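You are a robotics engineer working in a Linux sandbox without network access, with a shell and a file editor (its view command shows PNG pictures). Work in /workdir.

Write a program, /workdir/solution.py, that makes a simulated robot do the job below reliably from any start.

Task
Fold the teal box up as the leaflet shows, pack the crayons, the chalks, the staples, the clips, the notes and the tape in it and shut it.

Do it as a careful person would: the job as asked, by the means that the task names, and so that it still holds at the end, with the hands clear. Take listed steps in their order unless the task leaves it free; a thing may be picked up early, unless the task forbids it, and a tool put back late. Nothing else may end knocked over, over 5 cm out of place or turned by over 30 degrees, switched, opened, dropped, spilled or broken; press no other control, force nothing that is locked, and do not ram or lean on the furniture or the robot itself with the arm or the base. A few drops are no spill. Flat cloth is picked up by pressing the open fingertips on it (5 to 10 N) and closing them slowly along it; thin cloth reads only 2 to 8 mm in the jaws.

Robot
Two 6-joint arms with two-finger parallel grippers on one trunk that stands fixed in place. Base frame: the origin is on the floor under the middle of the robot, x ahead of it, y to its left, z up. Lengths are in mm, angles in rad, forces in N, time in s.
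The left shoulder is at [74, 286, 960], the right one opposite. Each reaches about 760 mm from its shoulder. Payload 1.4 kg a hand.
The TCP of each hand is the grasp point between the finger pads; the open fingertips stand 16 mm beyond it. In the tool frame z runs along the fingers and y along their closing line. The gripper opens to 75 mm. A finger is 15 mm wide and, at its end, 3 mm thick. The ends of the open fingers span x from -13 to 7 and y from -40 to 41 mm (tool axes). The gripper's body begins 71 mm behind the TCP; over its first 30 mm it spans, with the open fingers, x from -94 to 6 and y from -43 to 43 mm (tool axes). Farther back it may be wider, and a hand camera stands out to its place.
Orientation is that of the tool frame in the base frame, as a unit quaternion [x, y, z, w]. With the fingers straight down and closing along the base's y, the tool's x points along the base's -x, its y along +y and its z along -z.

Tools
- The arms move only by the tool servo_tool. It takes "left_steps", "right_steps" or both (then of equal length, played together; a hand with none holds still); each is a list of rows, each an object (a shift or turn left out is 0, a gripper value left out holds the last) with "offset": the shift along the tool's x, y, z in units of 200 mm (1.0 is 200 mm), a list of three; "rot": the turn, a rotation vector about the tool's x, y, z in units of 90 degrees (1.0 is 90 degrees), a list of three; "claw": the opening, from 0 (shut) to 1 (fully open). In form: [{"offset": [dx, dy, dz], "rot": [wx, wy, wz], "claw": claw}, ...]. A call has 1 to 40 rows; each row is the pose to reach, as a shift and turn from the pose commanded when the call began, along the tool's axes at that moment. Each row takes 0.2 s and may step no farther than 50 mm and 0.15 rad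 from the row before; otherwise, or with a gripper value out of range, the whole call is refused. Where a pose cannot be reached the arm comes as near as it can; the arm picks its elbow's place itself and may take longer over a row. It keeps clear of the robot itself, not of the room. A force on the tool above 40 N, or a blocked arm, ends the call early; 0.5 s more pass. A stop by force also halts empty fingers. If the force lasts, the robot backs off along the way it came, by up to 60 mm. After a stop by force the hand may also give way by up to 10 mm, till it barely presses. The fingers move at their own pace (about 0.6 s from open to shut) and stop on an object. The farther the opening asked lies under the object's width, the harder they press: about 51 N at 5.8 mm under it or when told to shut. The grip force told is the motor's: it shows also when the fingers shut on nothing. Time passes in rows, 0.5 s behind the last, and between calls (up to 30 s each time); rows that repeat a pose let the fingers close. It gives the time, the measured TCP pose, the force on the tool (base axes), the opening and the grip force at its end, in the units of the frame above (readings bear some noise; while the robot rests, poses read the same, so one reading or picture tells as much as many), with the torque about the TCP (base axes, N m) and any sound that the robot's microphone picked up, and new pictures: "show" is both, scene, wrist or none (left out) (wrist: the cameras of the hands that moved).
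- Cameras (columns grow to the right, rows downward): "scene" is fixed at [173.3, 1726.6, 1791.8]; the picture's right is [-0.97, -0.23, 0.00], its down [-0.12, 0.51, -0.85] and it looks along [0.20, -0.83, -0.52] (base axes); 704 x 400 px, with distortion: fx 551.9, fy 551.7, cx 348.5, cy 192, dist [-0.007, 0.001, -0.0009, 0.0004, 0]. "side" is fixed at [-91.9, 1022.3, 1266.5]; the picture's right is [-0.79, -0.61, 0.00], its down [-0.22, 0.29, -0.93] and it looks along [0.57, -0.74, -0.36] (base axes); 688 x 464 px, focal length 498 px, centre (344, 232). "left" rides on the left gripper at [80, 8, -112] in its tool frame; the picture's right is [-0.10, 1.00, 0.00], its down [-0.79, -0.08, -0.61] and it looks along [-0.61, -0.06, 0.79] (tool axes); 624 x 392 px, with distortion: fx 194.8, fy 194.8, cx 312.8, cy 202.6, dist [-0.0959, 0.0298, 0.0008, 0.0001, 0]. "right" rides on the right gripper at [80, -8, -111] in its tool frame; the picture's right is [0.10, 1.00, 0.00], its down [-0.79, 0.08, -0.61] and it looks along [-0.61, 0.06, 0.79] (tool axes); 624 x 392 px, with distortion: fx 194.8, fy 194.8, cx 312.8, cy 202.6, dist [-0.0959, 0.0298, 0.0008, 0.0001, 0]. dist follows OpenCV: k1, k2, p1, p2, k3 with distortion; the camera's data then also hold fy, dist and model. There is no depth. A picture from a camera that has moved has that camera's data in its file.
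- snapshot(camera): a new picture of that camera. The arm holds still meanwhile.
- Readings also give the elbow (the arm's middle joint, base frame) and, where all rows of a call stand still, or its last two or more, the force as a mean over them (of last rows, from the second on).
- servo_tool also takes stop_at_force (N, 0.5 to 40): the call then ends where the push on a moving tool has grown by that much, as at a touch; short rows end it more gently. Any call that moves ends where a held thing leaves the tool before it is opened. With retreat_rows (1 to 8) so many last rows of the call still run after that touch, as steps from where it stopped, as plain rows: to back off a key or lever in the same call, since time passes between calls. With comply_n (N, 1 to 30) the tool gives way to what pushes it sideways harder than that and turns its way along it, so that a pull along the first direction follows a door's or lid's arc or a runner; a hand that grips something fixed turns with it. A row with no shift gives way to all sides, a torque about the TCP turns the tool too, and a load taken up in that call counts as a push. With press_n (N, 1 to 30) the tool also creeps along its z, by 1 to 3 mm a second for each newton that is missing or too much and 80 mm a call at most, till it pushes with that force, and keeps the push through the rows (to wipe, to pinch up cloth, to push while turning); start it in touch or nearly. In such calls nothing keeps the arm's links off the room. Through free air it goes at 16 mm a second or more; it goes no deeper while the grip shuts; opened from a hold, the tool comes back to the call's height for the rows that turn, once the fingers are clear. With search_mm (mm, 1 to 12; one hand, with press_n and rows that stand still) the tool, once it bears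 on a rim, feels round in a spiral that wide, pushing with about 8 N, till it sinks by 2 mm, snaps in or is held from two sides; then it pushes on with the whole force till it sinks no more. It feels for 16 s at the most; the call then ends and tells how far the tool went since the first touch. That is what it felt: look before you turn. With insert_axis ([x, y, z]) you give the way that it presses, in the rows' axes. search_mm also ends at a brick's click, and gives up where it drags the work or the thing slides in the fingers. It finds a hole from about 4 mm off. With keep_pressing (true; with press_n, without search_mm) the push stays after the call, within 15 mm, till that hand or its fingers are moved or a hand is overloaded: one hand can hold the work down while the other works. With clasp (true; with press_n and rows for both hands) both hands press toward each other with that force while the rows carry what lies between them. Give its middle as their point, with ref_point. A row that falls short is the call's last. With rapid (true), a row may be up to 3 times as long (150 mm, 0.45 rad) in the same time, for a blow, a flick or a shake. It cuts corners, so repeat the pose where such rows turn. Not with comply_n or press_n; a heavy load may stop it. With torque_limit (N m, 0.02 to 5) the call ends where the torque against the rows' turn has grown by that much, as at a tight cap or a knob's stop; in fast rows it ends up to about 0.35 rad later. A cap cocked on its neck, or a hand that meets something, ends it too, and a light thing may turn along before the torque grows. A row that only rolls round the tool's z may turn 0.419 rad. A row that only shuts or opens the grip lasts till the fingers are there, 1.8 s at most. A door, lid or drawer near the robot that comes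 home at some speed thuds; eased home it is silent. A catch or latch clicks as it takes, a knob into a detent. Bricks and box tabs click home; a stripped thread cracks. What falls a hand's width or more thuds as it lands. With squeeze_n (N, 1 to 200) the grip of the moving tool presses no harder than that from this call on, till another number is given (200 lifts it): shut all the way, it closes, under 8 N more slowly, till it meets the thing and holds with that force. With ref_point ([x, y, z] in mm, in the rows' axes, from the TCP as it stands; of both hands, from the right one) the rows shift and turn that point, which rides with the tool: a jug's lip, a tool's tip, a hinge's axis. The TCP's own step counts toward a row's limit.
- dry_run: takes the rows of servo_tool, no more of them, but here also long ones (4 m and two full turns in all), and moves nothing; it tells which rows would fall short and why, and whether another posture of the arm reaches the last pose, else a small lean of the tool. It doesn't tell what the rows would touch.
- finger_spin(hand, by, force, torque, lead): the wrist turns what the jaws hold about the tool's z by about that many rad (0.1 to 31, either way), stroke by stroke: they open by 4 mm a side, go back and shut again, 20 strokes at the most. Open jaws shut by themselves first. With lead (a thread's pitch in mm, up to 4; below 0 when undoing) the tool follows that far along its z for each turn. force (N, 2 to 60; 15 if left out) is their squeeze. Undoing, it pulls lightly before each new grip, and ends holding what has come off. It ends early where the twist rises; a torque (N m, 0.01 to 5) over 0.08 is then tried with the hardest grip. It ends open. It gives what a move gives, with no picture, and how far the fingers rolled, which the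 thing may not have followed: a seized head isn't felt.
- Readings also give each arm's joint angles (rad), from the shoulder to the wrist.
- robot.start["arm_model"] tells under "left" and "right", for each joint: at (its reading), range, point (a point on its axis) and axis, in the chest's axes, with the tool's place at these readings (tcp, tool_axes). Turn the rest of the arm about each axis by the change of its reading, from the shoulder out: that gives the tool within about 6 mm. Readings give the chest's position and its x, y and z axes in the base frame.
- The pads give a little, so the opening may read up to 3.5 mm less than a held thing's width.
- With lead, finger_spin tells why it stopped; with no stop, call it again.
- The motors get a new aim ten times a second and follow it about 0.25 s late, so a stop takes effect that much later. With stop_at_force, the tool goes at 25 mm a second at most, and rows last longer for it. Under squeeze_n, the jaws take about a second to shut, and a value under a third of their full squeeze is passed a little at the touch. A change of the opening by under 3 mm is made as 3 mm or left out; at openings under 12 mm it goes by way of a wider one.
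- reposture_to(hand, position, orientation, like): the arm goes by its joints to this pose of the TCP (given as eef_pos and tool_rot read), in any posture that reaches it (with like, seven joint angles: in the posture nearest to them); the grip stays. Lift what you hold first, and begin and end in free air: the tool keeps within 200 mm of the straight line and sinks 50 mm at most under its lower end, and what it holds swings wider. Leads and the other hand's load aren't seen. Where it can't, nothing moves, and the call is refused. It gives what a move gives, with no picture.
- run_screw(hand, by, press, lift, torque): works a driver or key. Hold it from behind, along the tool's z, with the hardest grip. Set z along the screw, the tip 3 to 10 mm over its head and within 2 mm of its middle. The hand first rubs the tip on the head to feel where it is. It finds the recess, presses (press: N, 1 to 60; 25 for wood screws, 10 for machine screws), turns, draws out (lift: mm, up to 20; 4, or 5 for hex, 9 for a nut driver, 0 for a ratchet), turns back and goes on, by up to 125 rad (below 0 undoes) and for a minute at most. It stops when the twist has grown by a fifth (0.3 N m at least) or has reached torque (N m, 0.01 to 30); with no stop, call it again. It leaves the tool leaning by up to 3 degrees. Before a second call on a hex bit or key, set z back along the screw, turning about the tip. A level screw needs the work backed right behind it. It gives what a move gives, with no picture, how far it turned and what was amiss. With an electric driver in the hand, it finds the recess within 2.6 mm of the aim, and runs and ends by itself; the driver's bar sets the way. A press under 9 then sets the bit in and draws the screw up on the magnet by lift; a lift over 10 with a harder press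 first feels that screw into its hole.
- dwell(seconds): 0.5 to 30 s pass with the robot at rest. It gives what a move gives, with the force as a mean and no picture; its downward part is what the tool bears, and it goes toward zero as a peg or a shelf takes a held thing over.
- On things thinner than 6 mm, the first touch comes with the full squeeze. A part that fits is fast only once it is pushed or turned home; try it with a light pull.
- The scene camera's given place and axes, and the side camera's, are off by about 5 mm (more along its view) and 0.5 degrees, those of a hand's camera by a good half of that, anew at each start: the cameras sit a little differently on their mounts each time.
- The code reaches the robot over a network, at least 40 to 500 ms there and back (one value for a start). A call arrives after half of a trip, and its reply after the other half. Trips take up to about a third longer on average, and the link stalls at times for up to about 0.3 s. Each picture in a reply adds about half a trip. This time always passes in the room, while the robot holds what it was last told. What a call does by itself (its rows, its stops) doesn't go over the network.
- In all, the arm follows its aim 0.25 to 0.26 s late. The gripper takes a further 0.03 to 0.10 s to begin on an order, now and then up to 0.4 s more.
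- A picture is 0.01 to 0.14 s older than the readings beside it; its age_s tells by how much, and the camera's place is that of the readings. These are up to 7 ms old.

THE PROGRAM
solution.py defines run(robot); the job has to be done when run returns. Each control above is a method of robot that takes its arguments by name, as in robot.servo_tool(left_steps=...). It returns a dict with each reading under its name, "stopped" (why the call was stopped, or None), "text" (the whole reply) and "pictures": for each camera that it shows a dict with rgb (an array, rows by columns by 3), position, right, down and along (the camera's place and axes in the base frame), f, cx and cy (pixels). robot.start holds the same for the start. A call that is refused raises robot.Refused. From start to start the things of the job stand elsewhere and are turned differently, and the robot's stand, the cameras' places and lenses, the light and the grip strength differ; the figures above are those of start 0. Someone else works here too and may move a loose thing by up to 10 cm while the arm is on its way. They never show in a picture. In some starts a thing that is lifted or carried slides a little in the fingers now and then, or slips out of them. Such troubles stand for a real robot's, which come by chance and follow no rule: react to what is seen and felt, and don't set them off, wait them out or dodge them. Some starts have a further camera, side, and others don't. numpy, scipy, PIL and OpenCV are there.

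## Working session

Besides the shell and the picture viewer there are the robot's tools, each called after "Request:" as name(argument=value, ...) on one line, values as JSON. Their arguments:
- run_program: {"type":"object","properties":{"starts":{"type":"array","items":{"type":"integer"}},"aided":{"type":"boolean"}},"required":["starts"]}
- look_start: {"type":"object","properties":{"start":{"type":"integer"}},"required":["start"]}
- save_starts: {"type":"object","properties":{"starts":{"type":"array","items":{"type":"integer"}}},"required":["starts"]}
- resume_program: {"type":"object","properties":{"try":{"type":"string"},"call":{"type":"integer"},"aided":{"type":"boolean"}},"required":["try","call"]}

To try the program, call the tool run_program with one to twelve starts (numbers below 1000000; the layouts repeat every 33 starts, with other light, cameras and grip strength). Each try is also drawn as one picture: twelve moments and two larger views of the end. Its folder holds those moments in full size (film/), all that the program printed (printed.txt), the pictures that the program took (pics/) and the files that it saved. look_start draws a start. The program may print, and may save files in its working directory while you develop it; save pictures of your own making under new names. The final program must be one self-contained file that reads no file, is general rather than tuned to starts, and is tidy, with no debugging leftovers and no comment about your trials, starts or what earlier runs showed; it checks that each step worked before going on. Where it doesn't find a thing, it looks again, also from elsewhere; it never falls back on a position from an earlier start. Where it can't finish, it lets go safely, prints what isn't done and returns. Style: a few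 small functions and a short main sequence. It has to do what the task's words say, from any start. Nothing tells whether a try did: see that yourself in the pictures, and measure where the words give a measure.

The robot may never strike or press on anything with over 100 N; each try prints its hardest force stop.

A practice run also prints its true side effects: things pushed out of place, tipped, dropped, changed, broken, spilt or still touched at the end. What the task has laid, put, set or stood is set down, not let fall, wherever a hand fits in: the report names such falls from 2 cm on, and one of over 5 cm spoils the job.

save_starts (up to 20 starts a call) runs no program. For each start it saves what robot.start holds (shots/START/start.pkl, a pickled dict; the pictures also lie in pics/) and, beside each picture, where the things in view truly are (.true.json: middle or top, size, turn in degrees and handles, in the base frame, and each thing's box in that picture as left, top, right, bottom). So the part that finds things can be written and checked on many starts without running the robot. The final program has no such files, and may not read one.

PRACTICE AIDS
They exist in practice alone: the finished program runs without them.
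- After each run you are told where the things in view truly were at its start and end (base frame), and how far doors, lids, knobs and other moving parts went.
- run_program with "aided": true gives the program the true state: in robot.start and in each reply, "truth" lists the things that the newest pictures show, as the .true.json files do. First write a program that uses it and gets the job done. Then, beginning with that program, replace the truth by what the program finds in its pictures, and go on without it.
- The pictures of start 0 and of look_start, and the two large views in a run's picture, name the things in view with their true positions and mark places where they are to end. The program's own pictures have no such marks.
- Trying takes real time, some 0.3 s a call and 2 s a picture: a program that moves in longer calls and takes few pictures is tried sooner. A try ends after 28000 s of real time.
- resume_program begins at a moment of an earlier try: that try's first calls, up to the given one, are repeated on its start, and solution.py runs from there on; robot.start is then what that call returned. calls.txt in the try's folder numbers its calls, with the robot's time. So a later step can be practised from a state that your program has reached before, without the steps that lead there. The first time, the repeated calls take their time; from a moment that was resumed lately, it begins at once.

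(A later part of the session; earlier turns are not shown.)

View /workdir/runs/003_start0/film.png

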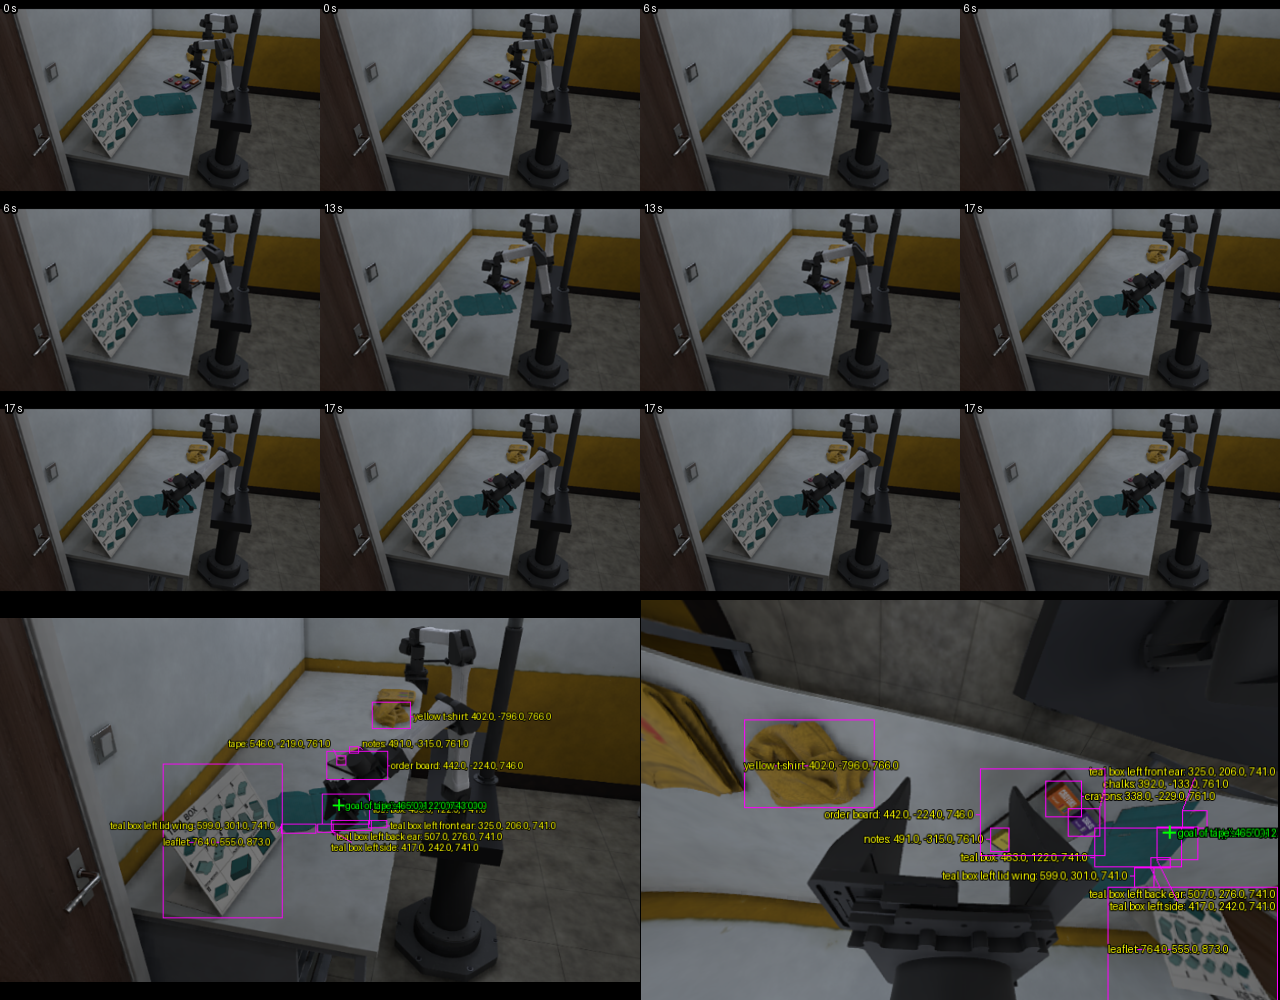

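```bash
cd /workdir; python3 - <<'E'
import cv2,numpy as np,glob
fs=sorted(glob.glob('runs/003_start0/pics/0*_left.png'))[1:]
print(fs)
ims=[np.clip(cv2.imread(f)*1.5,0,255).astype(np.uint8) for f in fs[:9]]
while len(ims)<9: ims.append(ims[0]*0)
cv2.imwrite('v/a.png',np.vstack([np.hstack(ims[i:i+3]) for i in range(0,9,3)]))
E
cat > kin0.py <<'E'
import numpy as np,pickle
from scipy.spatial.transform import Rotation as Rot
m=pickle.load(open('/workdir/shots/0/start.pkl','rb'))['arm_model']
def fk(h,q):
    a=m[h]; R=np.eye(3); t=np.zeros(3); out=[]
    for i in (0,1,3,4,5,6):
        ax=np.array(a['axis'][i]); p=np.array(a['point'][i])
        out.append((R@p+t+[0,0,960],R@ax))
        r=Rot.from_rotvec(ax/np.linalg.norm(ax)*(q[i]-a['at'][i])).as_matrix()
        t=t+R@(p-r@p); R=R@r
    return R@np.array(a['tcp'])+t+[0,0,960], R@np.array(a['tool_axes']).T, out
if __name__=='__main__':
    np.set_printoptions(precision=3,suppress=True)
    for h in m:
        p,R,o=fk(h,[0,0,0,np.pi/2,0,np.pi/2,0]); print(h,p,R); [print(x) for x in o]
    for r in pickle.load(open('runs/003_start0/log1.pkl','rb')):
        p,R,o=fk('left',r['left_joint angles']); print(p-r['left_eef_pos'],np.degrees((Rot.from_matrix(R)*Rot.from_quat(r['left_tool_rot']).inv()).as_rotvec()))
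E
python3 kin0.py
```

```text
['runs/003_start0/pics/001_left.png', 'runs/003_start0/pics/002_left.png', 'runs/003_start0/pics/003_left.png', 'runs/003_start0/pics/004_left.png', 'runs/003_start0/pics/006_left.png', 'runs/003_start0/pics/007_left.png', 'runs/003_start0/pics/008_left.png', 'runs/003_start0/pics/010_left.png', 'runs/003_start0/pics/011_left.png']
left [ 565.302  299.96  1239.867] [[ 0. -0.  1.]
 [ 0.  1.  0.]
 [-1.  0. -0.]]
(array([ 60. , 300. , 919.1]), array([ 0.,  0., -1.]))
(array([ 80.012, 299.956, 960.   ]), array([-0.,  1.,  0.]))
(array([  79.994,  299.991, 1223.942]), array([-0.,  1.,  0.]))
(array([ 325.069,  299.98 , 1283.978]), array([-0.,  1.,  0.]))
(array([ 399.083,  300.033, 1323.46 ]), array([ 0., -0.,  1.]))
(array([ 434.371,  299.998, 1283.883]), array([-1., -0.,  0.]))
right [ 565.246 -300.01  1239.99 ] [[-0.  0.  1.]
 [-0.  1. -0.]
 [-1.  0. -0.]]
(array([  60. , -300. ,  919.1]), array([0., 0., 1.]))
(array([  80.011, -299.936,  960.   ]), array([0., 1., 0.]))
(array([  80.013, -299.941, 1224.002]), array([ 0.,  1., -0.]))
(array([ 324.975, -299.957, 1284.013]), array([ 0.,  1., -0.]))
(array([ 399.03 , -299.973, 1323.519]), array([-0.,  0., -1.]))
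(array([ 434.282, -300.014, 1284.029]), array([ 1., -0., -0.]))
[-0.257  0.584  0.142] [ 0.038 -0.002  0.058]
[-0.151 -0.124  0.154] [ 0.075  0.048 -0.   ]
[ 0.14  -0.036  0.509] [-0.098 -0.06  -0.051]
[ 0.107 -0.324  0.15 ] [-0.093 -0.003 -0.106]
[-0.033 -0.26   0.139] [-0.007 -0.034 -0.046]
[-0.051  0.089  0.42 ] [-0.016 -0.099  0.   ]
[-0.061 -0.086  0.177] [-0.07  -0.09   0.057]
[ 0.229 -0.118 -0.045] [ 0.008 -0.037  0.002]
[-0.292  0.129 -0.435] [-0.074  0.105  0.107]
```

View /workdir/v/a.png

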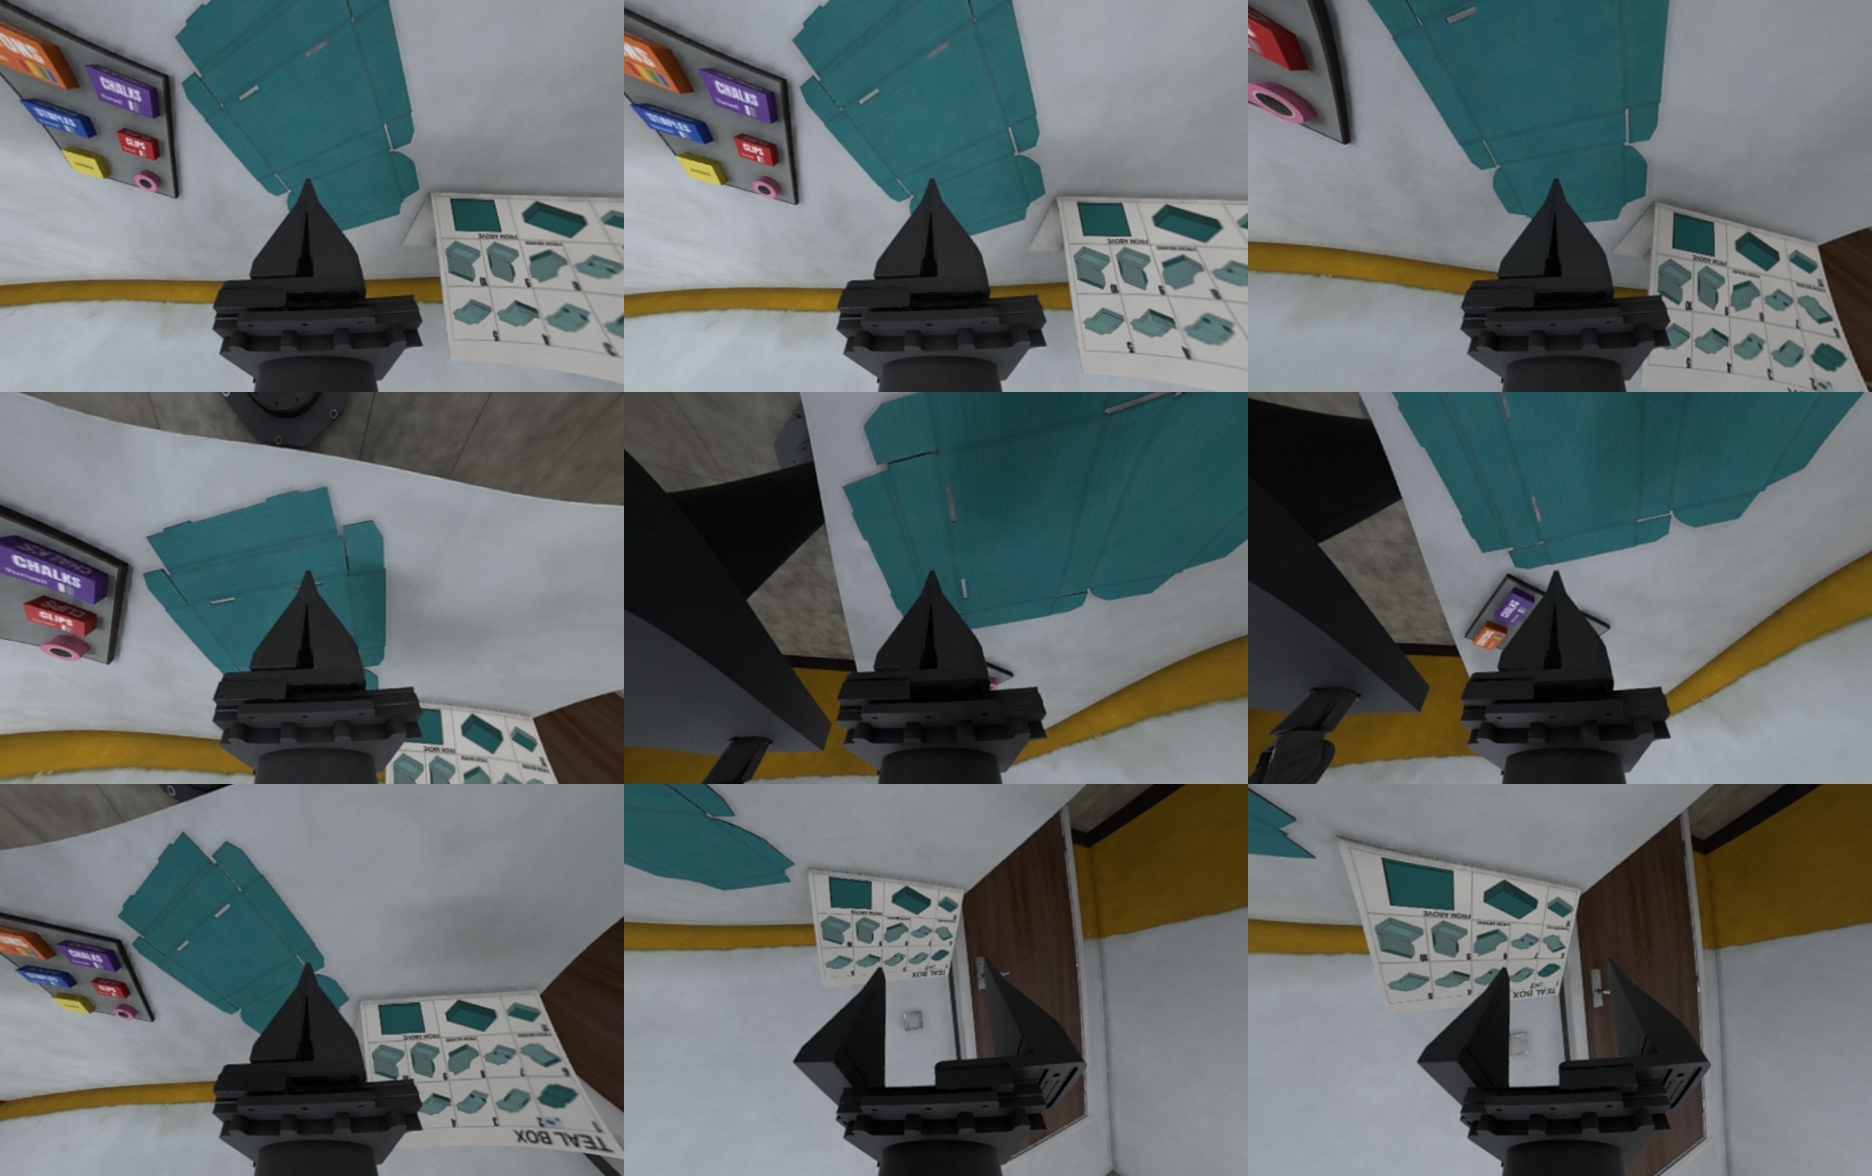

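```bash
cd /workdir; cat > dv.py <<'E'
import numpy as np, cv2, json, pickle, glob
from scipy.spatial.transform import Rotation as Rot
np.set_printoptions(precision=2,suppress=True,linewidth=200)
def loadpic(f):
    c=json.load(open(f.replace('.png','.json'))); c={k:(np.array(v) if isinstance(v,list) else v) for k,v in c.items()}
    c['rgb']=cv2.imread(f)[:,:,::-1].copy(); return c
def camT(c):
    T=np.eye(4); R=np.array([c['right'],c['down'],c['along']]).T
    u,_,v=np.linalg.svd(R); T[:3,:3]=u@v; T[:3,3]=c['position']; return T
def proj(c,T,P):
    q=(np.asarray(P,float)-T[:3,3])@T[:3,:3]; z=np.maximum(q[...,2],1e-3)
    x,y=q[...,0]/z,q[...,1]/z; r=x*x+y*y
    k1,k2,p1,p2,k3=c.get('dist',np.zeros(5)); g=1+k1*r+k2*r*r+k3*r**3
    u=x*g+2*p1*x*y+p2*(r+2*x*x); v=y*g+p1*(r+2*y*y)+2*p2*x*y
    return np.stack([u*c['f']+c['cx'],v*c.get('fy',c['f'])+c['cy']],-1)
def truth(s):
    T={}
    for f in glob.glob(f'/workdir/shots/{s}/pics/*.true.json'):
        for t in json.load(open(f))['things']: T[t['name']]=t
    return T
def boxT(x,y,yaw,z=740):
    T=np.eye(4); T[:3,:3]=Rot.from_euler('z',yaw,degrees=True).as_matrix(); T[:3,3]=[x,y,z]; return T
def rectify(c,T,x0,x1,y0,y1,s,z):
    X,Y=np.meshgrid(np.arange(x0,x1,1/s),np.arange(y1,y0,-1/s))
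    uv=proj(c,T,np.stack([X,Y,X*0+z],-1)).astype(np.float32)
    return cv2.remap(c['rgb'],uv[...,0],uv[...,1],cv2.INTER_CUBIC)
def save(f,im,g=1): cv2.imwrite(f,np.clip(im[:,:,::-1]*float(g),0,255).astype(np.uint8))
def tile(ims,n):
    ims=list(ims)
    while len(ims)%n: ims.append(ims[0]*0)
    return np.vstack([np.hstack(ims[i:i+n]) for i in range(0,len(ims),n)])
E
python3 - <<'E'
from dv import *
ims=[]
B=boxT(463,122,-69)
for k in ['000','001','003','004','006','007']:
    c=loadpic(f'runs/003_start0/pics/{k}_left.png'); T=np.linalg.inv(B)@camT(c)
    im=rectify(c,T,-200,200,-220,360,1.4,3)
    for x in (-106.5,106.5,-152,152): cv2.line(im,(int((x+200)*1.4),0),(int((x+200)*1.4),2000),(160,0,0))
    for y in (-170,-119,-74,74,119,257): cv2.line(im,(0,int((360-y)*1.4)),(2000,int((360-y)*1.4)),(160,0,0))
    ims.append(im)
save('v/a.png',tile(ims,3),1.5)
E
```

```text
(no output)
```

View /workdir/v/a.png

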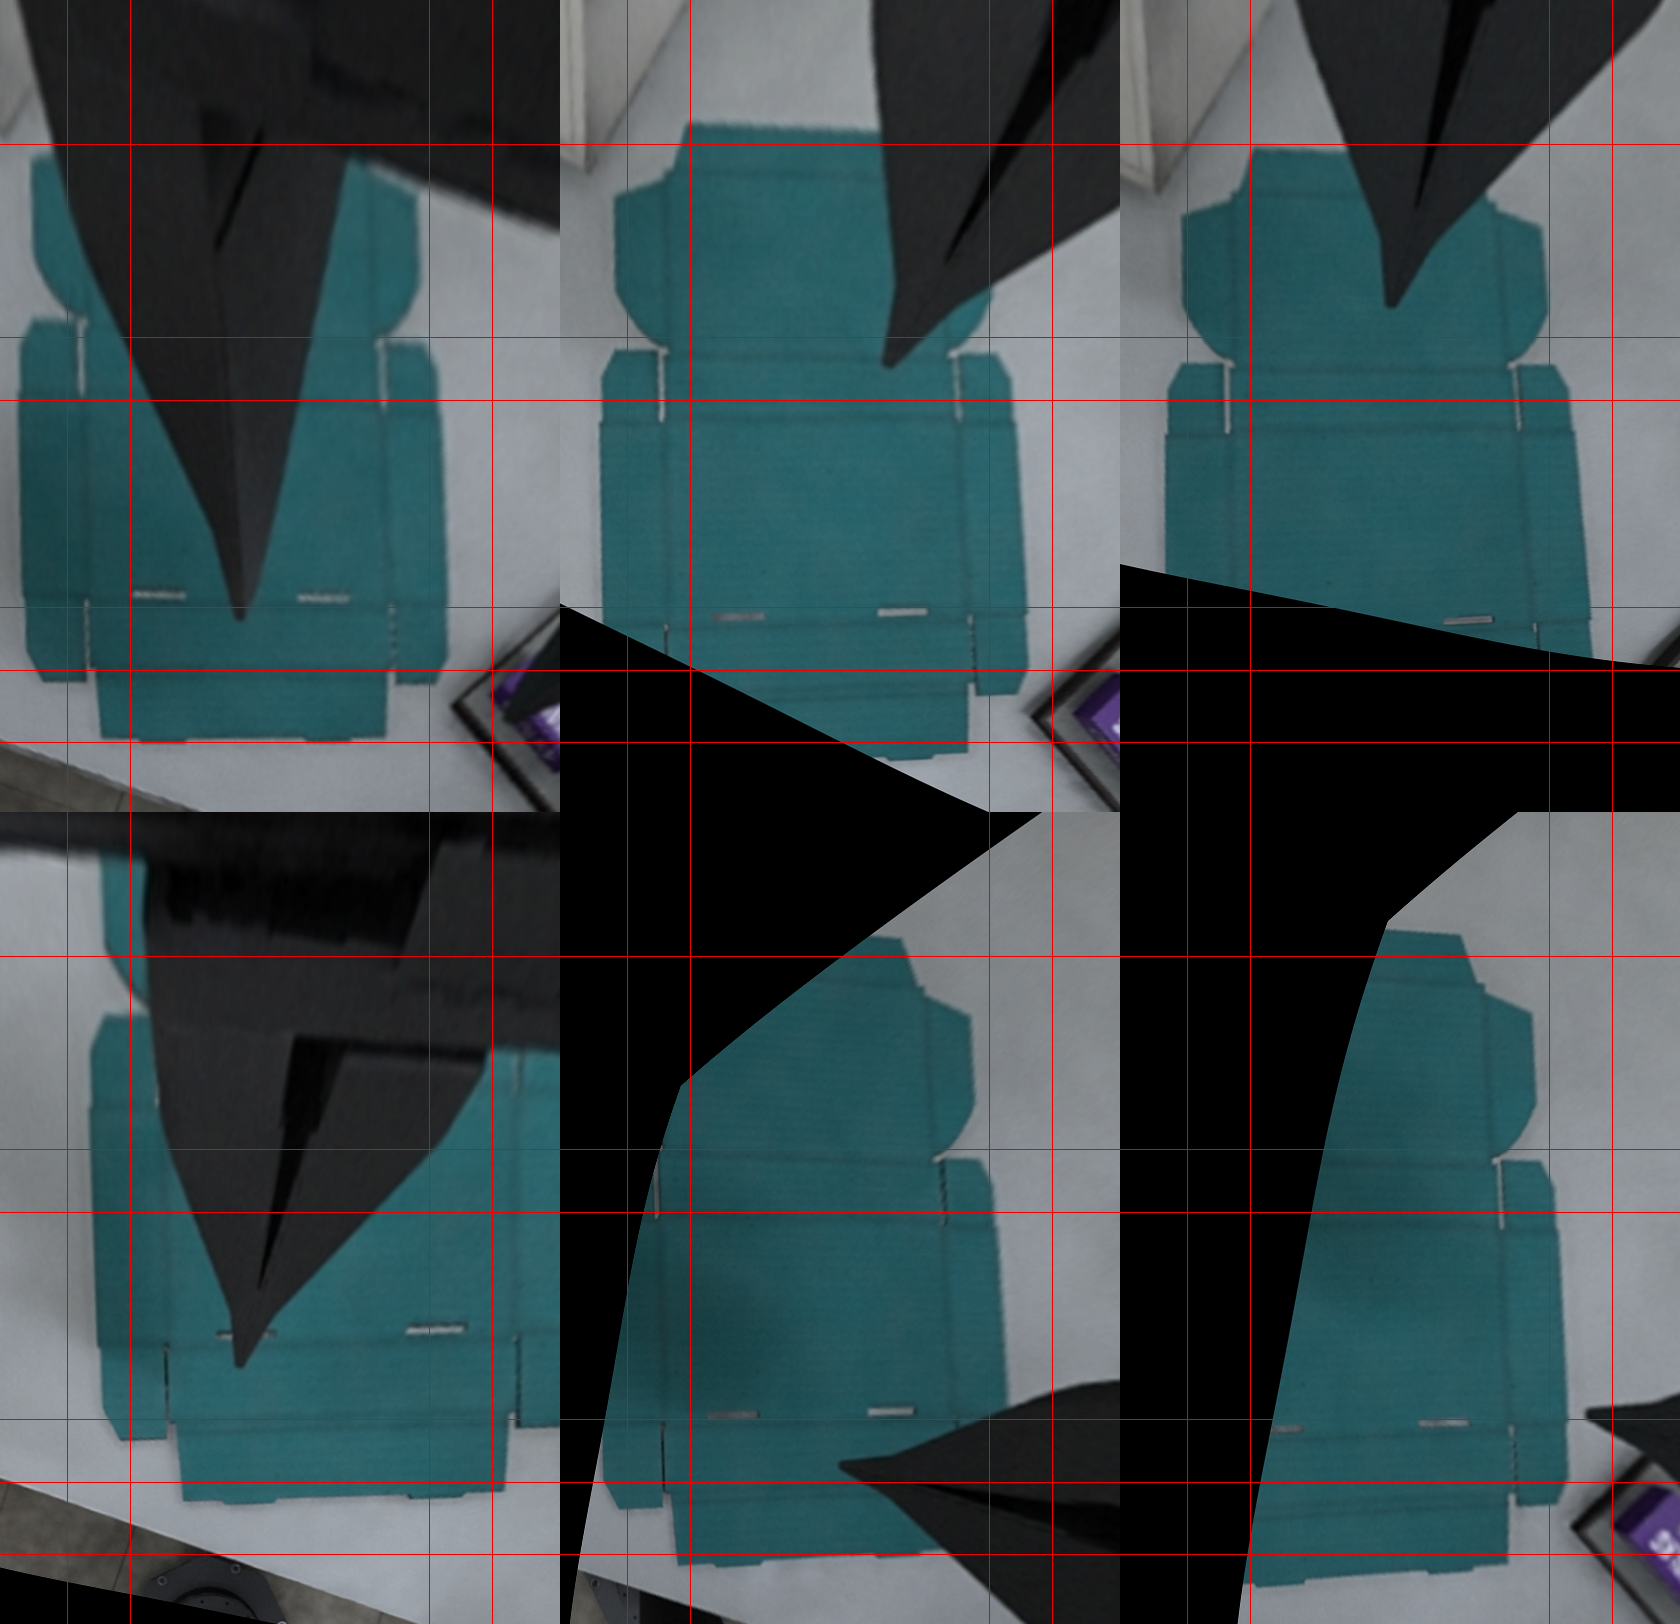

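```bash
cd /workdir; cat > outl.py <<'E'
from dv import *
from scipy.optimize import least_squares
from scipy.ndimage import map_coordinates, gaussian_filter
half=np.array([(42,-169),(42,-172),(77,-172),(77,-169),(102,-169),(102,-119.1),(106.5,-119.1),(106.5,-74),(108.5,-74),(108.5,-128),(140,-128),(150.5,-110),(150.5,-70.7),(152,-70.7),(152,70.7),(150.5,70.7),(150.5,104),(141,121.4),(108.5,121.4),(108.5,74),(104,74),(104,119),(102.3,123),(112,127),(122,135),(131,148),(138,167),(138,237),(102.3,251),(102.3,257),(96,257),(85,294)],float)
def full(h): return np.vstack([h,h[::-1]*[-1,1]])
def samples(h,step=5,minlen=10):
    P=full(h); out=[]
    for i in range(len(P)):
        a,b=P[i],P[(i+1)%len(P)]; L=np.linalg.norm(b-a)
        if L<minlen or (i in (7,8,18,19,20) or len(P)-2-i in (7,8,18,19,20)): continue
        for t in (np.arange(int(L/step))+.5)/int(L/step):
            if min(t,1-t)*L>1.5: out.append((i,t))
    return np.array(out)
def pts(h,S,T):
    P=full(h); i=S[:,0].astype(int); a,b=P[i],P[(i+1)%len(P)]; p=a+(b-a)*S[:,1:]; d=(b-a)/np.linalg.norm(b-a,axis=1)[:,None]
    n=np.c_[d[:,1],-d[:,0]]; z=np.where(((T[:2,3]-p)*n).sum(1)>0,0,3)
    return np.c_[p,z],np.c_[d,0*z],np.c_[n,0*z]
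def upd(T,x):
    D=np.eye(4); D[:3,:3]=Rot.from_rotvec(x[:3]).as_matrix(); D[:3,3]=x[3:6]; return T@D
def measure(c,T,h,S,w):
    p,d,n=pts(h,S,T); u=proj(c,T,p); t=proj(c,T,p+d)-u; t/=np.linalg.norm(t,axis=1)[:,None]; m=np.c_[t[:,1],-t[:,0]]
    m*=np.sign(((proj(c,T,p+n)-u)*m).sum(1))[:,None]
    s=np.arange(-w-3,w+3.01,.25); uv=u[:,None]+m[:,None]*s[None,:,None]
    if 'R' not in c:
        f=c['rgb'].astype(np.float32); c['R']=gaussian_filter(f[...,0],.6); c['G']=gaussian_filter(f[...,1],.6)
    R=map_coordinates(c['R'],[uv[...,1],uv[...,0]],order=1,cval=np.nan); G=map_coordinates(c['G'],[uv[...,1],uv[...,0]],order=1,cval=np.nan)
    g=R[:,16:-8]-R[:,8:-16]; ok=(R[:,:-24]<.6*G[:,:-24])&(R[:,24:]>.8*G[:,24:])&(R[:,24:]>60)
    g=np.nan_to_num(g)*ok; k=g.argmax(1); good=g.max(1)>15; r=np.arange(len(k))
    kk=np.clip(k[:,None]+np.arange(-4,5),0,g.shape[1]-1); ww=g[r[:,None],kk]**2+1e-9; pos=(s[12:-12][kk]*ww).sum(1)/ww.sum(1)
    good&=((p-T[:3,3])@T[:3,2]>30)&(np.linalg.norm((p-T[:3,3])@T[:3,:2],axis=1)<1.9*((p-T[:3,3])@T[:3,2]))
    return good,u+m*pos[:,None],m
def fit(c,T,h,ws=(30,20,12,6,3,2)):
    S=samples(h)
    for w in ws:
        good,q,m=measure(c,T,h,S,w); p=pts(h,S,T)[0][good]; q=q[good]; m=m[good]
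        if good.sum()<20: return T,9,0
        r=least_squares(lambda x:np.r_[((proj(c,upd(T,x),p)-q)*m).sum(1),x[3:]*w/50],np.zeros(6),loss='cauchy',f_scale=w/4,x_scale=[.01]*3+[1]*3); T=upd(T,r.x)
    return T,np.median(abs(r.fun)),good.sum()
if __name__=='__main__':
    V=[]
    for f in sorted(glob.glob('runs/003_start0/pics/00[1-8]_left.png')): V.append((loadpic(f),boxT(463,122,-69),f))
    for s in range(40):
        b=truth(s)['teal box']
        for k in ('left','scene'): V.append((loadpic(f'shots/{s}/pics/000_{k}.png'),boxT(*b['centre'][:2],b['yaw']),f'{s}{k}'))
    W=[]
    for c,B,f in V:
        T0=np.linalg.inv(B)@camT(c); T,e,n=fit(c,T0,half)
        if e<.45 and n>110: W.append([c,T,f,T0,B])
    print(len(W),len(V))
    h=half.copy(); S=samples(h)
    for it in range(8):
        M=[measure(c,T,h,S,2.5) for c,T,*_ in W]
        def res(x):
            hh=x.reshape(-1,2); o=[((proj(c,T,pts(hh,S,T)[0][g])-q[g])*m[g]).sum(1) for (c,T,*_),(g,q,m) in zip(W,M)]
            return np.concatenate(o+[(x-half.ravel())*.3,[100*(hh[13,0]-151.9),100*(hh[14,0]-151.9),30*(hh[9,1]+127.7),30*(hh[18,1]-121.4)]])
        h=least_squares(res,h.ravel(),loss='cauchy',f_scale=.5,max_nfev=8).x.reshape(-1,2)
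        for w in W: w[1],e,n=fit(w[0],w[1],h,(2.5,))
    print(h.round(1).tolist()); pickle.dump((h,W),open('outl.pkl','wb'))
    acc=0;wt=0
    for c,T,f,T0,B in W:
        if 'left' in f:
            im=rectify(c,T,-160,160,-180,305,3,3).astype(float); ok=cv2.erode((im[...,1]>40).astype(np.uint8),np.ones((25,25)))[...,None]
            X,Y=np.meshgrid(np.arange(-160,160,1/3),np.arange(305,-180,-1/3)); u=proj(c,T,np.stack([X,Y,X*0+3],-1))
            d=np.abs(np.diff(u,axis=0,append=u[-2:-1])).sum(-1)[...,None]
            acc=acc+im*ok*d**3; wt=wt+ok*d**3
    im=np.ascontiguousarray(np.clip(acc/(wt+1e-9)*1.8,0,255).astype(np.uint8))
    cv2.polylines(im,[np.int32(np.c_[h[:,0]+160,305-h[:,1]]*3*16)],False,(255,0,0),1,cv2.LINE_AA,4)
    save('v/a.png',im)
    for c,T,f,T0,B in W:
        if 'left' in f:
            E=B@T@np.linalg.inv(B@T0); Tc=B@T0; tcp=Tc[:3,3]+Tc[:3,:3]@[-.0,-5,137]
            print(f[-14:],np.degrees(Rot.from_matrix(E[:3,:3]).as_rotvec()),E[:3,:3]@tcp+E[:3,3]-tcp)
E
time python3 outl.py
```

```text
86 87
[[42.0, -169.0], [42.0, -172.0], [77.0, -171.9], [77.0, -169.2], [101.3, -168.9], [103.9, -119.1], [106.5, -119.1], [104.5, -74.0], [108.5, -74.0], [108.5, -129.2], [140.0, -129.5], [150.0, -109.7], [150.1, -70.7], [151.9, -70.7], [151.9, 70.7], [150.0, 70.7], [149.8, 103.6], [139.9, 123.3], [101.0, 121.4], [108.5, 74.0], [104.0, 74.0], [104.0, 119.0], [101.7, 125.7], [112.5, 133.5], [121.3, 136.7], [130.5, 149.5], [139.3, 166.8], [139.2, 236.1], [102.4, 251.2], [102.3, 257.0], [97.8, 257.3], [85.4, 294.1]]
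s/001_left.png [-2.55 -3.9  -1.71] [ 2.14 -1.52 -1.96]
s/002_left.png [-2.56 -3.9  -1.84] [ 0.63 -1.33 -3.46]
s/003_left.png [-2.3  -5.77 -1.9 ] [ 4.95 -0.38  4.54]
s/006_left.png [-3.26 -2.94 -1.66] [ 3.5  -9.99 -3.05]
s/007_left.png [-3.93 -3.7  -1.67] [  6.99 -12.88  -0.59]
s/008_left.png [-1.42 -4.79 -1.85] [ 4.33  4.44 -1.98]
0left [-3.52 -2.31 -1.67] [-2.48 -9.36 -2.51]
1left [ 0.18 -2.43  1.33] [-1.69  0.11  3.13]
2left [-0.36  0.41  1.39] [-2.12  1.59  0.26]
3left [-0.93 -2.24  0.59] [-2.3  -6.68 -1.41]
4left [-0.68  0.4   2.43] [ 2.24  4.1  -2.63]
5left [ 1.33  0.53 -0.33] [ 1.7   8.02 -0.97]
6left [ 2.31 -1.35  1.71] [-3.92  1.54  0.32]
7left [ 0.73 -6.4   6.07] [  6.69 -11.45  -5.31]
8left [ 0.76  2.25 -1.34] [2.22 9.55 3.46]
9left [ 1.59  1.79 -2.95] [-1.73  7.79 -0.56]
10left [ 2.15 -2.24 -2.76] [ 0.91 -2.54 -2.54]
11left [-1.71  1.17  4.26] [-0.02 -2.48 -0.2 ]
12left [ 0.65 -0.99  2.38] [-3.5   3.37  3.54]
13left [ 0.01 -1.44 -1.61] [ 2.67 -2.22  0.96]
14left [-1.73 -3.55  0.55] [-11.6   -7.89   5.48]
15left [2.13 1.09 0.38] [-1.89 10.36  4.75]
16left [ 1.24 -0.38 -1.34] [4.21 1.24 3.39]
17left [1.15 5.83 4.95] [ 0.11 13.1  -0.9 ]
18left [ 2.26 -1.91 -3.96] [ 9.55  0.37 -2.19]
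19left [ 1.02 -0.01  1.99] [-0.2   4.96 -0.58]
20left [ 2.55  0.99 -2.66] [ 6.01  9.97 -5.36]
21left [-4.65 -1.24 -6.77] [-14.09  -6.97   4.7 ]
22left [ 3.02  0.07 -2.12] [ 4.09  5.79 -0.86]
23left [-1.03 -1.71  2.84] [-3.91 -5.64  5.39]
24left [ 0.32  0.64 -0.06] [-0.98 -2.37  4.91]
25left [ 0.55 -1.83 -2.84] [ 2.77 -3.91 -6.53]
26left [ 0.33 -2.   -1.99] [-3.13 -1.75  3.07]
27left [1.76 0.23 0.14] [3.05 7.1  3.65]
28left [-0.07  2.05  4.07] [-3.99  5.27  2.97]
29left [0.56 1.6  0.34] [-0.41  4.5   2.09]
30left [ 1.68 -0.3  -5.43] [-1.14  3.03 -0.42]
31left [3.26 1.53 2.31] [ 3.89  9.75 -1.93]
32left [ 0.63 -4.2  -2.22] [ 2.14 -5.9  -2.75]
33left [-3.68 -2.32 -1.89] [ -7.88 -12.85   1.47]
34left [ 0.66 -2.72  1.53] [ 0.28 -3.9   3.53]
35left [-0.53  0.11  1.79] [-0.44  0.74  2.99]
36left [-0.5  -2.24  0.68] [ 0.74 -6.26  1.84]
37left [-0.76  0.81  2.38] [ 0.18  3.54 -2.38]
38left [ 1.05  0.25 -0.57] [-1.4   3.71  2.68]
39left [1.78 0.06 1.73] [2.26 4.47 2.94]
real	2m21.817s
user	2m11.020s
sys	0m23.390s
```

View /workdir/v/a.png

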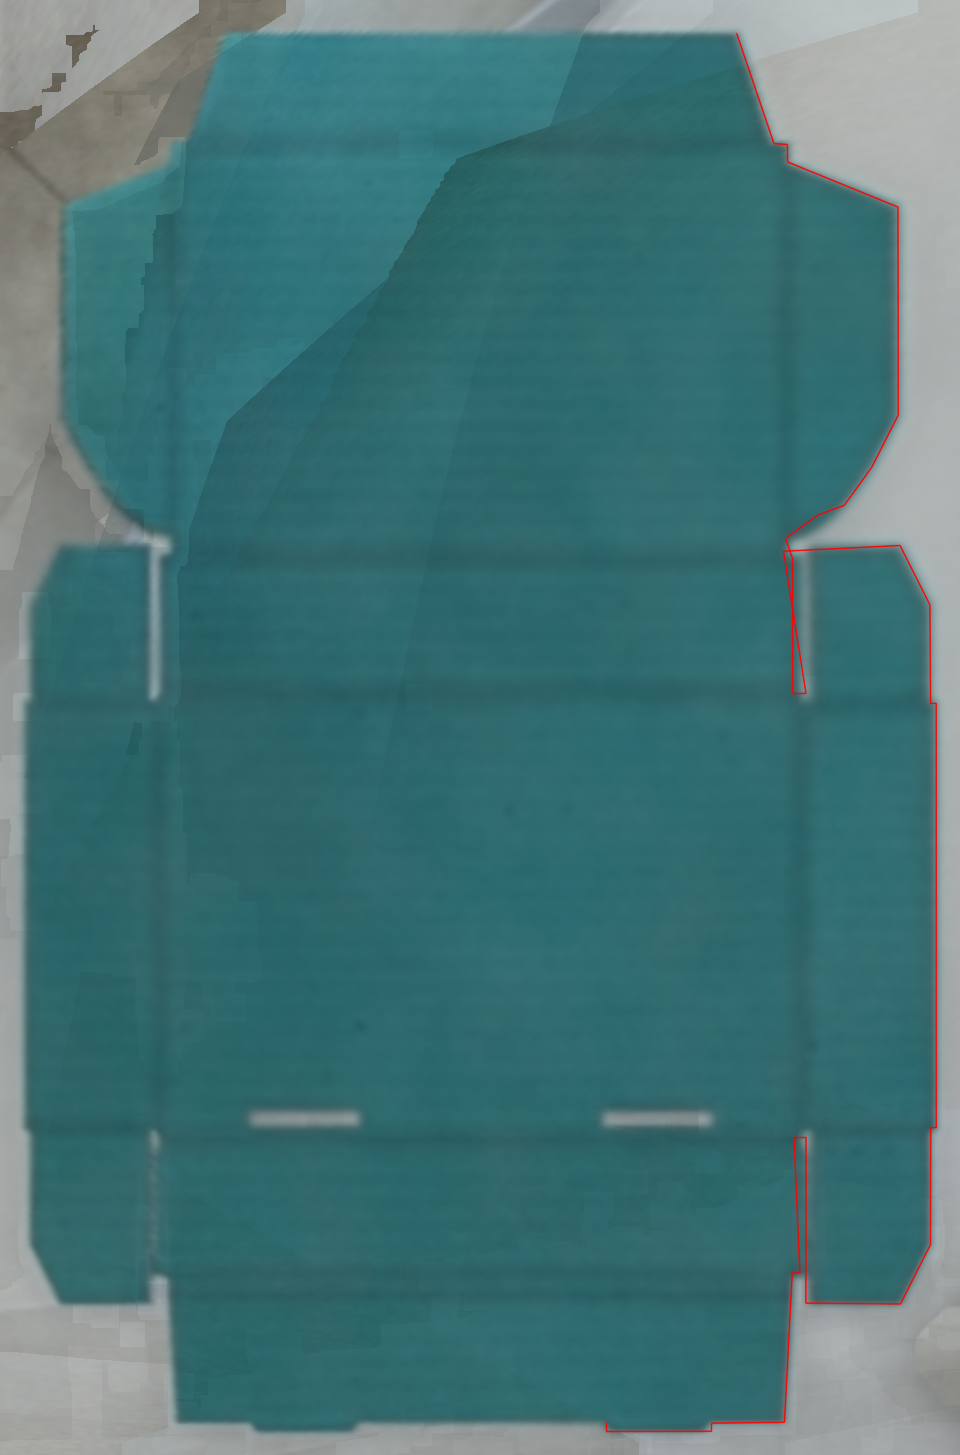

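```bash
cd /workdir; cat > kin.py <<'E'
import numpy as np, cv2
from scipy.spatial.transform import Rotation as Rot
J=[0,1,3,4,5,6]
def rot(v): return cv2.Rodrigues(np.asarray(v,float))[0]
def rotvec(R): return Rot.from_matrix(R).as_rotvec()
def pose(R=np.eye(3),p=(0,0,0)):
    T=np.eye(4); T[:3,:3]=R; T[:3,3]=p; return T
inv=np.linalg.inv
def ori(yaw,pitch=0,roll=0):
    return Rot.from_euler('ZYZ',[yaw,180-pitch,roll],degrees=True).as_matrix()
class Kin:
    def __init__(s,m,chest=(0,0,960)):
        s.ax=np.array(m['axis'])[J]; s.ax/=np.linalg.norm(s.ax,axis=1)[:,None]; s.pt=np.array(m['point'])[J]+chest; s.at=np.array(m['at'])[J]
        s.lo,s.hi=np.array(m['range'])[J].T; s.T0=pose(Rot.from_matrix(np.array(m['tool_axes']).T).as_matrix(),np.add(m['tcp'],chest))
    def fk(s,q,full=False):
        R=np.eye(3); t=np.zeros(3); A=np.empty((6,3)); P=np.empty((6,3))
        for i in range(6):
            A[i]=R@s.ax[i]; P[i]=R@s.pt[i]+t; R=R@rot(s.ax[i]*(q[i]-s.at[i])); t=P[i]-R@s.pt[i]
        T=pose(R,t)@s.T0
        if not full: return T
        return T,np.vstack([np.cross(A,T[:3,3]-P).T,A.T]),P
    def ik(s,T,q,n=30,margin=0):
        q=np.array(q,float); W=np.array([1,1,1,200,200,200.])
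        for i in range(n):
            C,Jm,_=s.fk(q,True); e=np.r_[T[:3,3]-C[:3,3],cv2.Rodrigues(T[:3,:3]@C[:3,:3].T)[0].ravel()]*W
            if np.linalg.norm(e)<.02: break
            A=Jm*W[:,None]; d=np.linalg.solve(A.T@A+25*np.eye(6),A.T@e)
            q=np.clip(q+d*min(1,.5/np.abs(d).max()),s.lo+margin,s.hi-margin)
        return q,np.linalg.norm(e)
E
cat > solution.py <<'E'
import sys; sys.path.insert(0,'/workdir')
from kin import *
import pickle
def run(robot):
    st=robot.start; rng=np.random.default_rng(1); log=[]
    K={h:Kin(st['arm_model'][h]) for h in ('left','right')}
    cmd={h:pose(Rot.from_quat(st[h+'_tool_rot']).as_matrix(),st[h+'_eef_pos']) for h in K}
    Q={h:np.array(st[h+'_joint angles'])[J] for h in K}
    b=[t for t in st['truth'] if t['name']=='teal box'][0]
    def move(h,q,show='wrist',speed=1):
        n=int(np.ceil(max(np.abs(q-Q[h]).max()/.07,np.linalg.norm(K[h].fk(q)[:3,3]-K[h].fk(Q[h])[:3,3])/30)/speed)); n=min(max(n,1),40)
        Ts=[K[h].fk(Q[h]+(q-Q[h])*(i+1)/n) for i in range(n)]
        rows=[{'offset':list((inv(cmd[h])@T)[:3,3]/200),'rot':list(rotvec((inv(cmd[h])@T)[:3,:3])/(np.pi/2)),'claw':0} for T in Ts]
        r=robot.servo_tool(**{h+'_steps':rows},show=show)
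        if 'reach' in r['text'] or r['stopped']: print([l for l in r['text'].split('\n') if 'reach' in l],r['stopped'])
        log.append(dict(h=h,q0=Q[h],q=q,n=n,r=r)); Q[h]=q; cmd[h]=Ts[-1]
    for h,y0 in (('left',300),('right',-300)):
        k=0
        while k<30:
            p=np.array(b['centre'])+rng.uniform([-60,-130,60],[170,130,170])
            az=np.degrees(np.arctan2(p[1]-y0,p[0]-60))
            T=pose(ori(az+rng.uniform(-25,25),rng.uniform(-5,50),rng.uniform(-80,80)),p)
            q,e=K[h].ik(T,Q[h],margin=.08)
            if e>.1 or min(K[h].fk(Q[h]+(q-Q[h])*t)[2,3] for t in np.linspace(0,1,9))<800: continue
            if np.abs(q-Q[h]).sum()>2.5 and k: continue
            move(h,q); k+=1
            if k%10==0:
                for j in range(12):
                    T=cmd[h].copy(); T[:3,3]+=rng.normal(0,5,3); q,e=K[h].ik(T,Q[h],margin=.02); move(h,q,'none')
        move(h,K[h].ik(pose(ori(0,0),[250,y0*1.4,980]),Q[h])[0],'none',.7)
    pickle.dump((st,log),open('log.pkl','wb'))
E
```

```text
(no output)
```

Request:
run_program(starts=[23,31], aided=true)

```text
start 23: the program ran to its end; ended at 258 s after 134 calls; force stops 0; side effects: none; picture: runs/004_start23/film.png
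truly, at the start (base frame, mm): teal box middle [334.0, 74.0, 741.0], turned -91.0 degrees; crayons middle [527.0, -373.0, 761.0], turned 170.0 degrees; teal box inside top [336.0, 74.0, 743.0], turned -91.0 degrees; chalks middle [419.0, -354.0, 761.0], turned 170.0 degrees; staples middle [542.0, -286.0, 760.0], turned 170.0 degrees; clips middle [434.0, -267.0, 761.0], turned 170.0 degrees; notes middle [558.0, -200.0, 761.0], turned 170.0 degrees; tape middle [449.0, -181.0, 761.0], turned 170.0 degrees; teal box right front ear middle [233.0, -53.0, 741.0], turned to -0.0 degrees (shut 90.0, open 0.0); teal box right side middle [332.0, -55.0, 741.0], turned to 0.0 degrees (shut 90.0, open 0.0); teal box front wall middle [238.0, 76.0, 741.0], turned to -0.0 degrees (shut 90.0, open 0.0); teal box wall top middle [212.0, 76.0, 741.0], turned to -0.0 degrees (shut 90.0, open 0.0); teal box inner wall middle [186.0, 76.0, 741.0], turned to -0.0 degrees (shut 90.0, open 0.0); teal box right back ear middle [428.0, -57.0, 741.0], turned to 0.0 degrees (shut 90.0, open 0.0); teal box back wall middle [431.0, 72.0, 741.0], turned to -0.0 degrees (shut 90.0, open 0.0); teal box left front ear middle [237.0, 205.0, 741.0], turned to -0.0 degrees (shut 90.0, open 0.0)
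truly, at the end (base frame, mm): teal box middle [334.0, 74.0, 741.0], turned -91.0 degrees; crayons middle [527.0, -373.0, 761.0], turned 170.0 degrees; teal box inside top [336.0, 74.0, 743.0], turned -91.0 degrees; chalks middle [419.0, -354.0, 761.0], turned 170.0 degrees; staples middle [542.0, -286.0, 760.0], turned 170.0 degrees; clips middle [434.0, -267.0, 761.0], turned 170.0 degrees; notes middle [558.0, -200.0, 761.0], turned 170.0 degrees; tape middle [449.0, -181.0, 761.0], turned 170.0 degrees; teal box left front ear middle [237.0, 205.0, 741.0], turned to -0.0 degrees (shut 90.0, open 0.0); teal box left side middle [337.0, 203.0, 741.0], turned to 0.0 degrees (shut 90.0, open 0.0); order board middle [488.0, -277.0, 746.0], turned 170.0 degrees; teal box left back ear middle [433.0, 201.0, 741.0], turned to 0.0 degrees (shut 90.0, open 0.0); teal box front wall middle [238.0, 76.0, 741.0], turned to -0.0 degrees (shut 90.0, open 0.0); teal box wall top middle [212.0, 76.0, 741.0], turned to -0.0 degrees (shut 90.0, open 0.0); teal box inner wall middle [186.0, 76.0, 741.0], turned to -0.0 degrees (shut 90.0, open 0.0); leaflet middle [646.0, 511.0, 873.0], turned -93.0 degrees
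truly, parts that move: teal box right front ear turns from 90 (shut) to 0 (open) degrees: -0 at the start, -0 to -0 on the way, -0 at the end; teal box right side turns from 90 (shut) to 0 (open) degrees: 0 at the start, 0 to 0 on the way, 0 at the end; teal box front wall turns from 90 (shut) to 0 (open) degrees: -0 at the start, -0 to -0 on the way, -0 at the end; teal box wall top turns from 90 (shut) to 0 (open) degrees: -0 at the start, -0 to -0 on the way, -0 at the end; teal box inner wall turns from 90 (shut) to 0 (open) degrees: -0 at the start, -0 to -0 on the way, -0 at the end; teal box right back ear turns from 90 (shut) to 0 (open) degrees: 0 at the start, 0 to 0 on the way, 0 at the end; teal box back wall turns from 90 (shut) to 0 (open) degrees: -0 at the start, -0 to -0 on the way, -0 at the end; teal box left front ear turns from 90 (shut) to 0 (open) degrees: -0 at the start, -0 to -0 on the way, -0 at the end

start 31: the program ran to its end; ended at 243 s after 134 calls; force stops 0; side effects: none; picture: runs/004_start31/film.png
truly, at the start (base frame, mm): teal box middle [376.0, -5.0, 741.0], turned -69.0 degrees; crayons middle [582.0, -364.0, 761.0], turned -153.0 degrees; teal box inside top [378.0, -4.0, 743.0], turned -69.0 degrees; chalks middle [484.0, -414.0, 761.0], turned -153.0 degrees; staples middle [543.0, -286.0, 760.0], turned -153.0 degrees; clips middle [444.0, -335.0, 761.0], turned -153.0 degrees; notes middle [503.0, -207.0, 761.0], turned -153.0 degrees; tape middle [405.0, -256.0, 761.0], turned -153.0 degrees; teal box front wall middle [286.0, -39.0, 741.0], turned to -0.0 degrees (shut 90.0, open 0.0); teal box wall top middle [262.0, -48.0, 741.0], turned to -0.0 degrees (shut 90.0, open 0.0);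 teal box inner wall middle [238.0, -58.0, 741.0], turned to 0.0 degrees (shut 90.0, open 0.0); teal box left front ear middle [238.0, 80.0, 741.0], turned to -0.0 degrees (shut 90.0, open 0.0); teal box left side middle [330.0, 116.0, 741.0], turned to 0.0 degrees (shut 90.0, open 0.0); teal box right front ear middle [330.0, -161.0, 741.0], turned to -0.0 degrees (shut 90.0, open 0.0); teal box back wall middle [467.0, 30.0, 741.0], turned to -0.0 degrees (shut 90.0, open 0.0); teal box right side middle [423.0, -125.0, 741.0], turned to 0.0 degrees (shut 90.0, open 0.0)
truly, at the end (base frame, mm): teal box middle [376.0, -5.0, 741.0], turned -69.0 degrees; crayons middle [582.0, -364.0, 761.0], turned -153.0 degrees; teal box inside top [378.0, -4.0, 743.0], turned -69.0 degrees; chalks middle [484.0, -414.0, 761.0], turned -153.0 degrees; staples middle [543.0, -286.0, 760.0], turned -153.0 degrees; clips middle [444.0, -335.0, 761.0], turned -153.0 degrees; notes middle [503.0, -207.0, 761.0], turned -153.0 degrees; tape middle [405.0, -256.0, 761.0], turned -153.0 degrees; order board middle [494.0, -310.0, 746.0], turned -153.0 degrees; teal box right front ear middle [330.0, -161.0, 741.0], turned to -0.0 degrees (shut 90.0, open 0.0); teal box left side middle [330.0, 116.0, 741.0], turned to 0.0 degrees (shut 90.0, open 0.0); teal box left back ear middle [420.0, 150.0, 741.0], turned to 0.0 degrees (shut 90.0, open 0.0); leaflet middle [621.0, 469.0, 873.0], turned -91.0 degrees; teal box left front ear middle [238.0, 80.0, 741.0], turned to -0.0 degrees (shut 90.0, open 0.0); teal box right side middle [423.0, -125.0, 741.0], turned to 0.0 degrees (shut 90.0, open 0.0); teal box left lid wing middle [512.0, 175.0, 741.0], turned to 0.0 degrees (shut 90.0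, open 0.0)
truly, parts that move: teal box front wall turns from 90 (shut) to 0 (open) degrees: -0 at the start, -0 to -0 on the way, -0 at the end; teal box wall top turns from 90 (shut) to 0 (open) degrees: -0 at the start, -0 to -0 on the way, -0 at the end; teal box inner wall turns from 90 (shut) to 0 (open) degrees: 0 at the start, 0 to 0 on the way, 0 at the end; teal box left front ear turns from 90 (shut) to 0 (open) degrees: -0 at the start, -0 to -0 on the way, -0 at the end; teal box left side turns from 90 (shut) to 0 (open) degrees: 0 at the start, 0 to 0 on the way, 0 at the end; teal box right front ear turns from 90 (shut) to 0 (open) degrees: -0 at the start, -0 to -0 on the way, -0 at the end; teal box back wall turns from 90 (shut) to 0 (open) degrees: -0 at the start, -0 to -0 on the way, -0 at the end; teal box right side turns from 90 (shut) to 0 (open) degrees: 0 at the start, 0 to 0 on the way, 0 at the end
```

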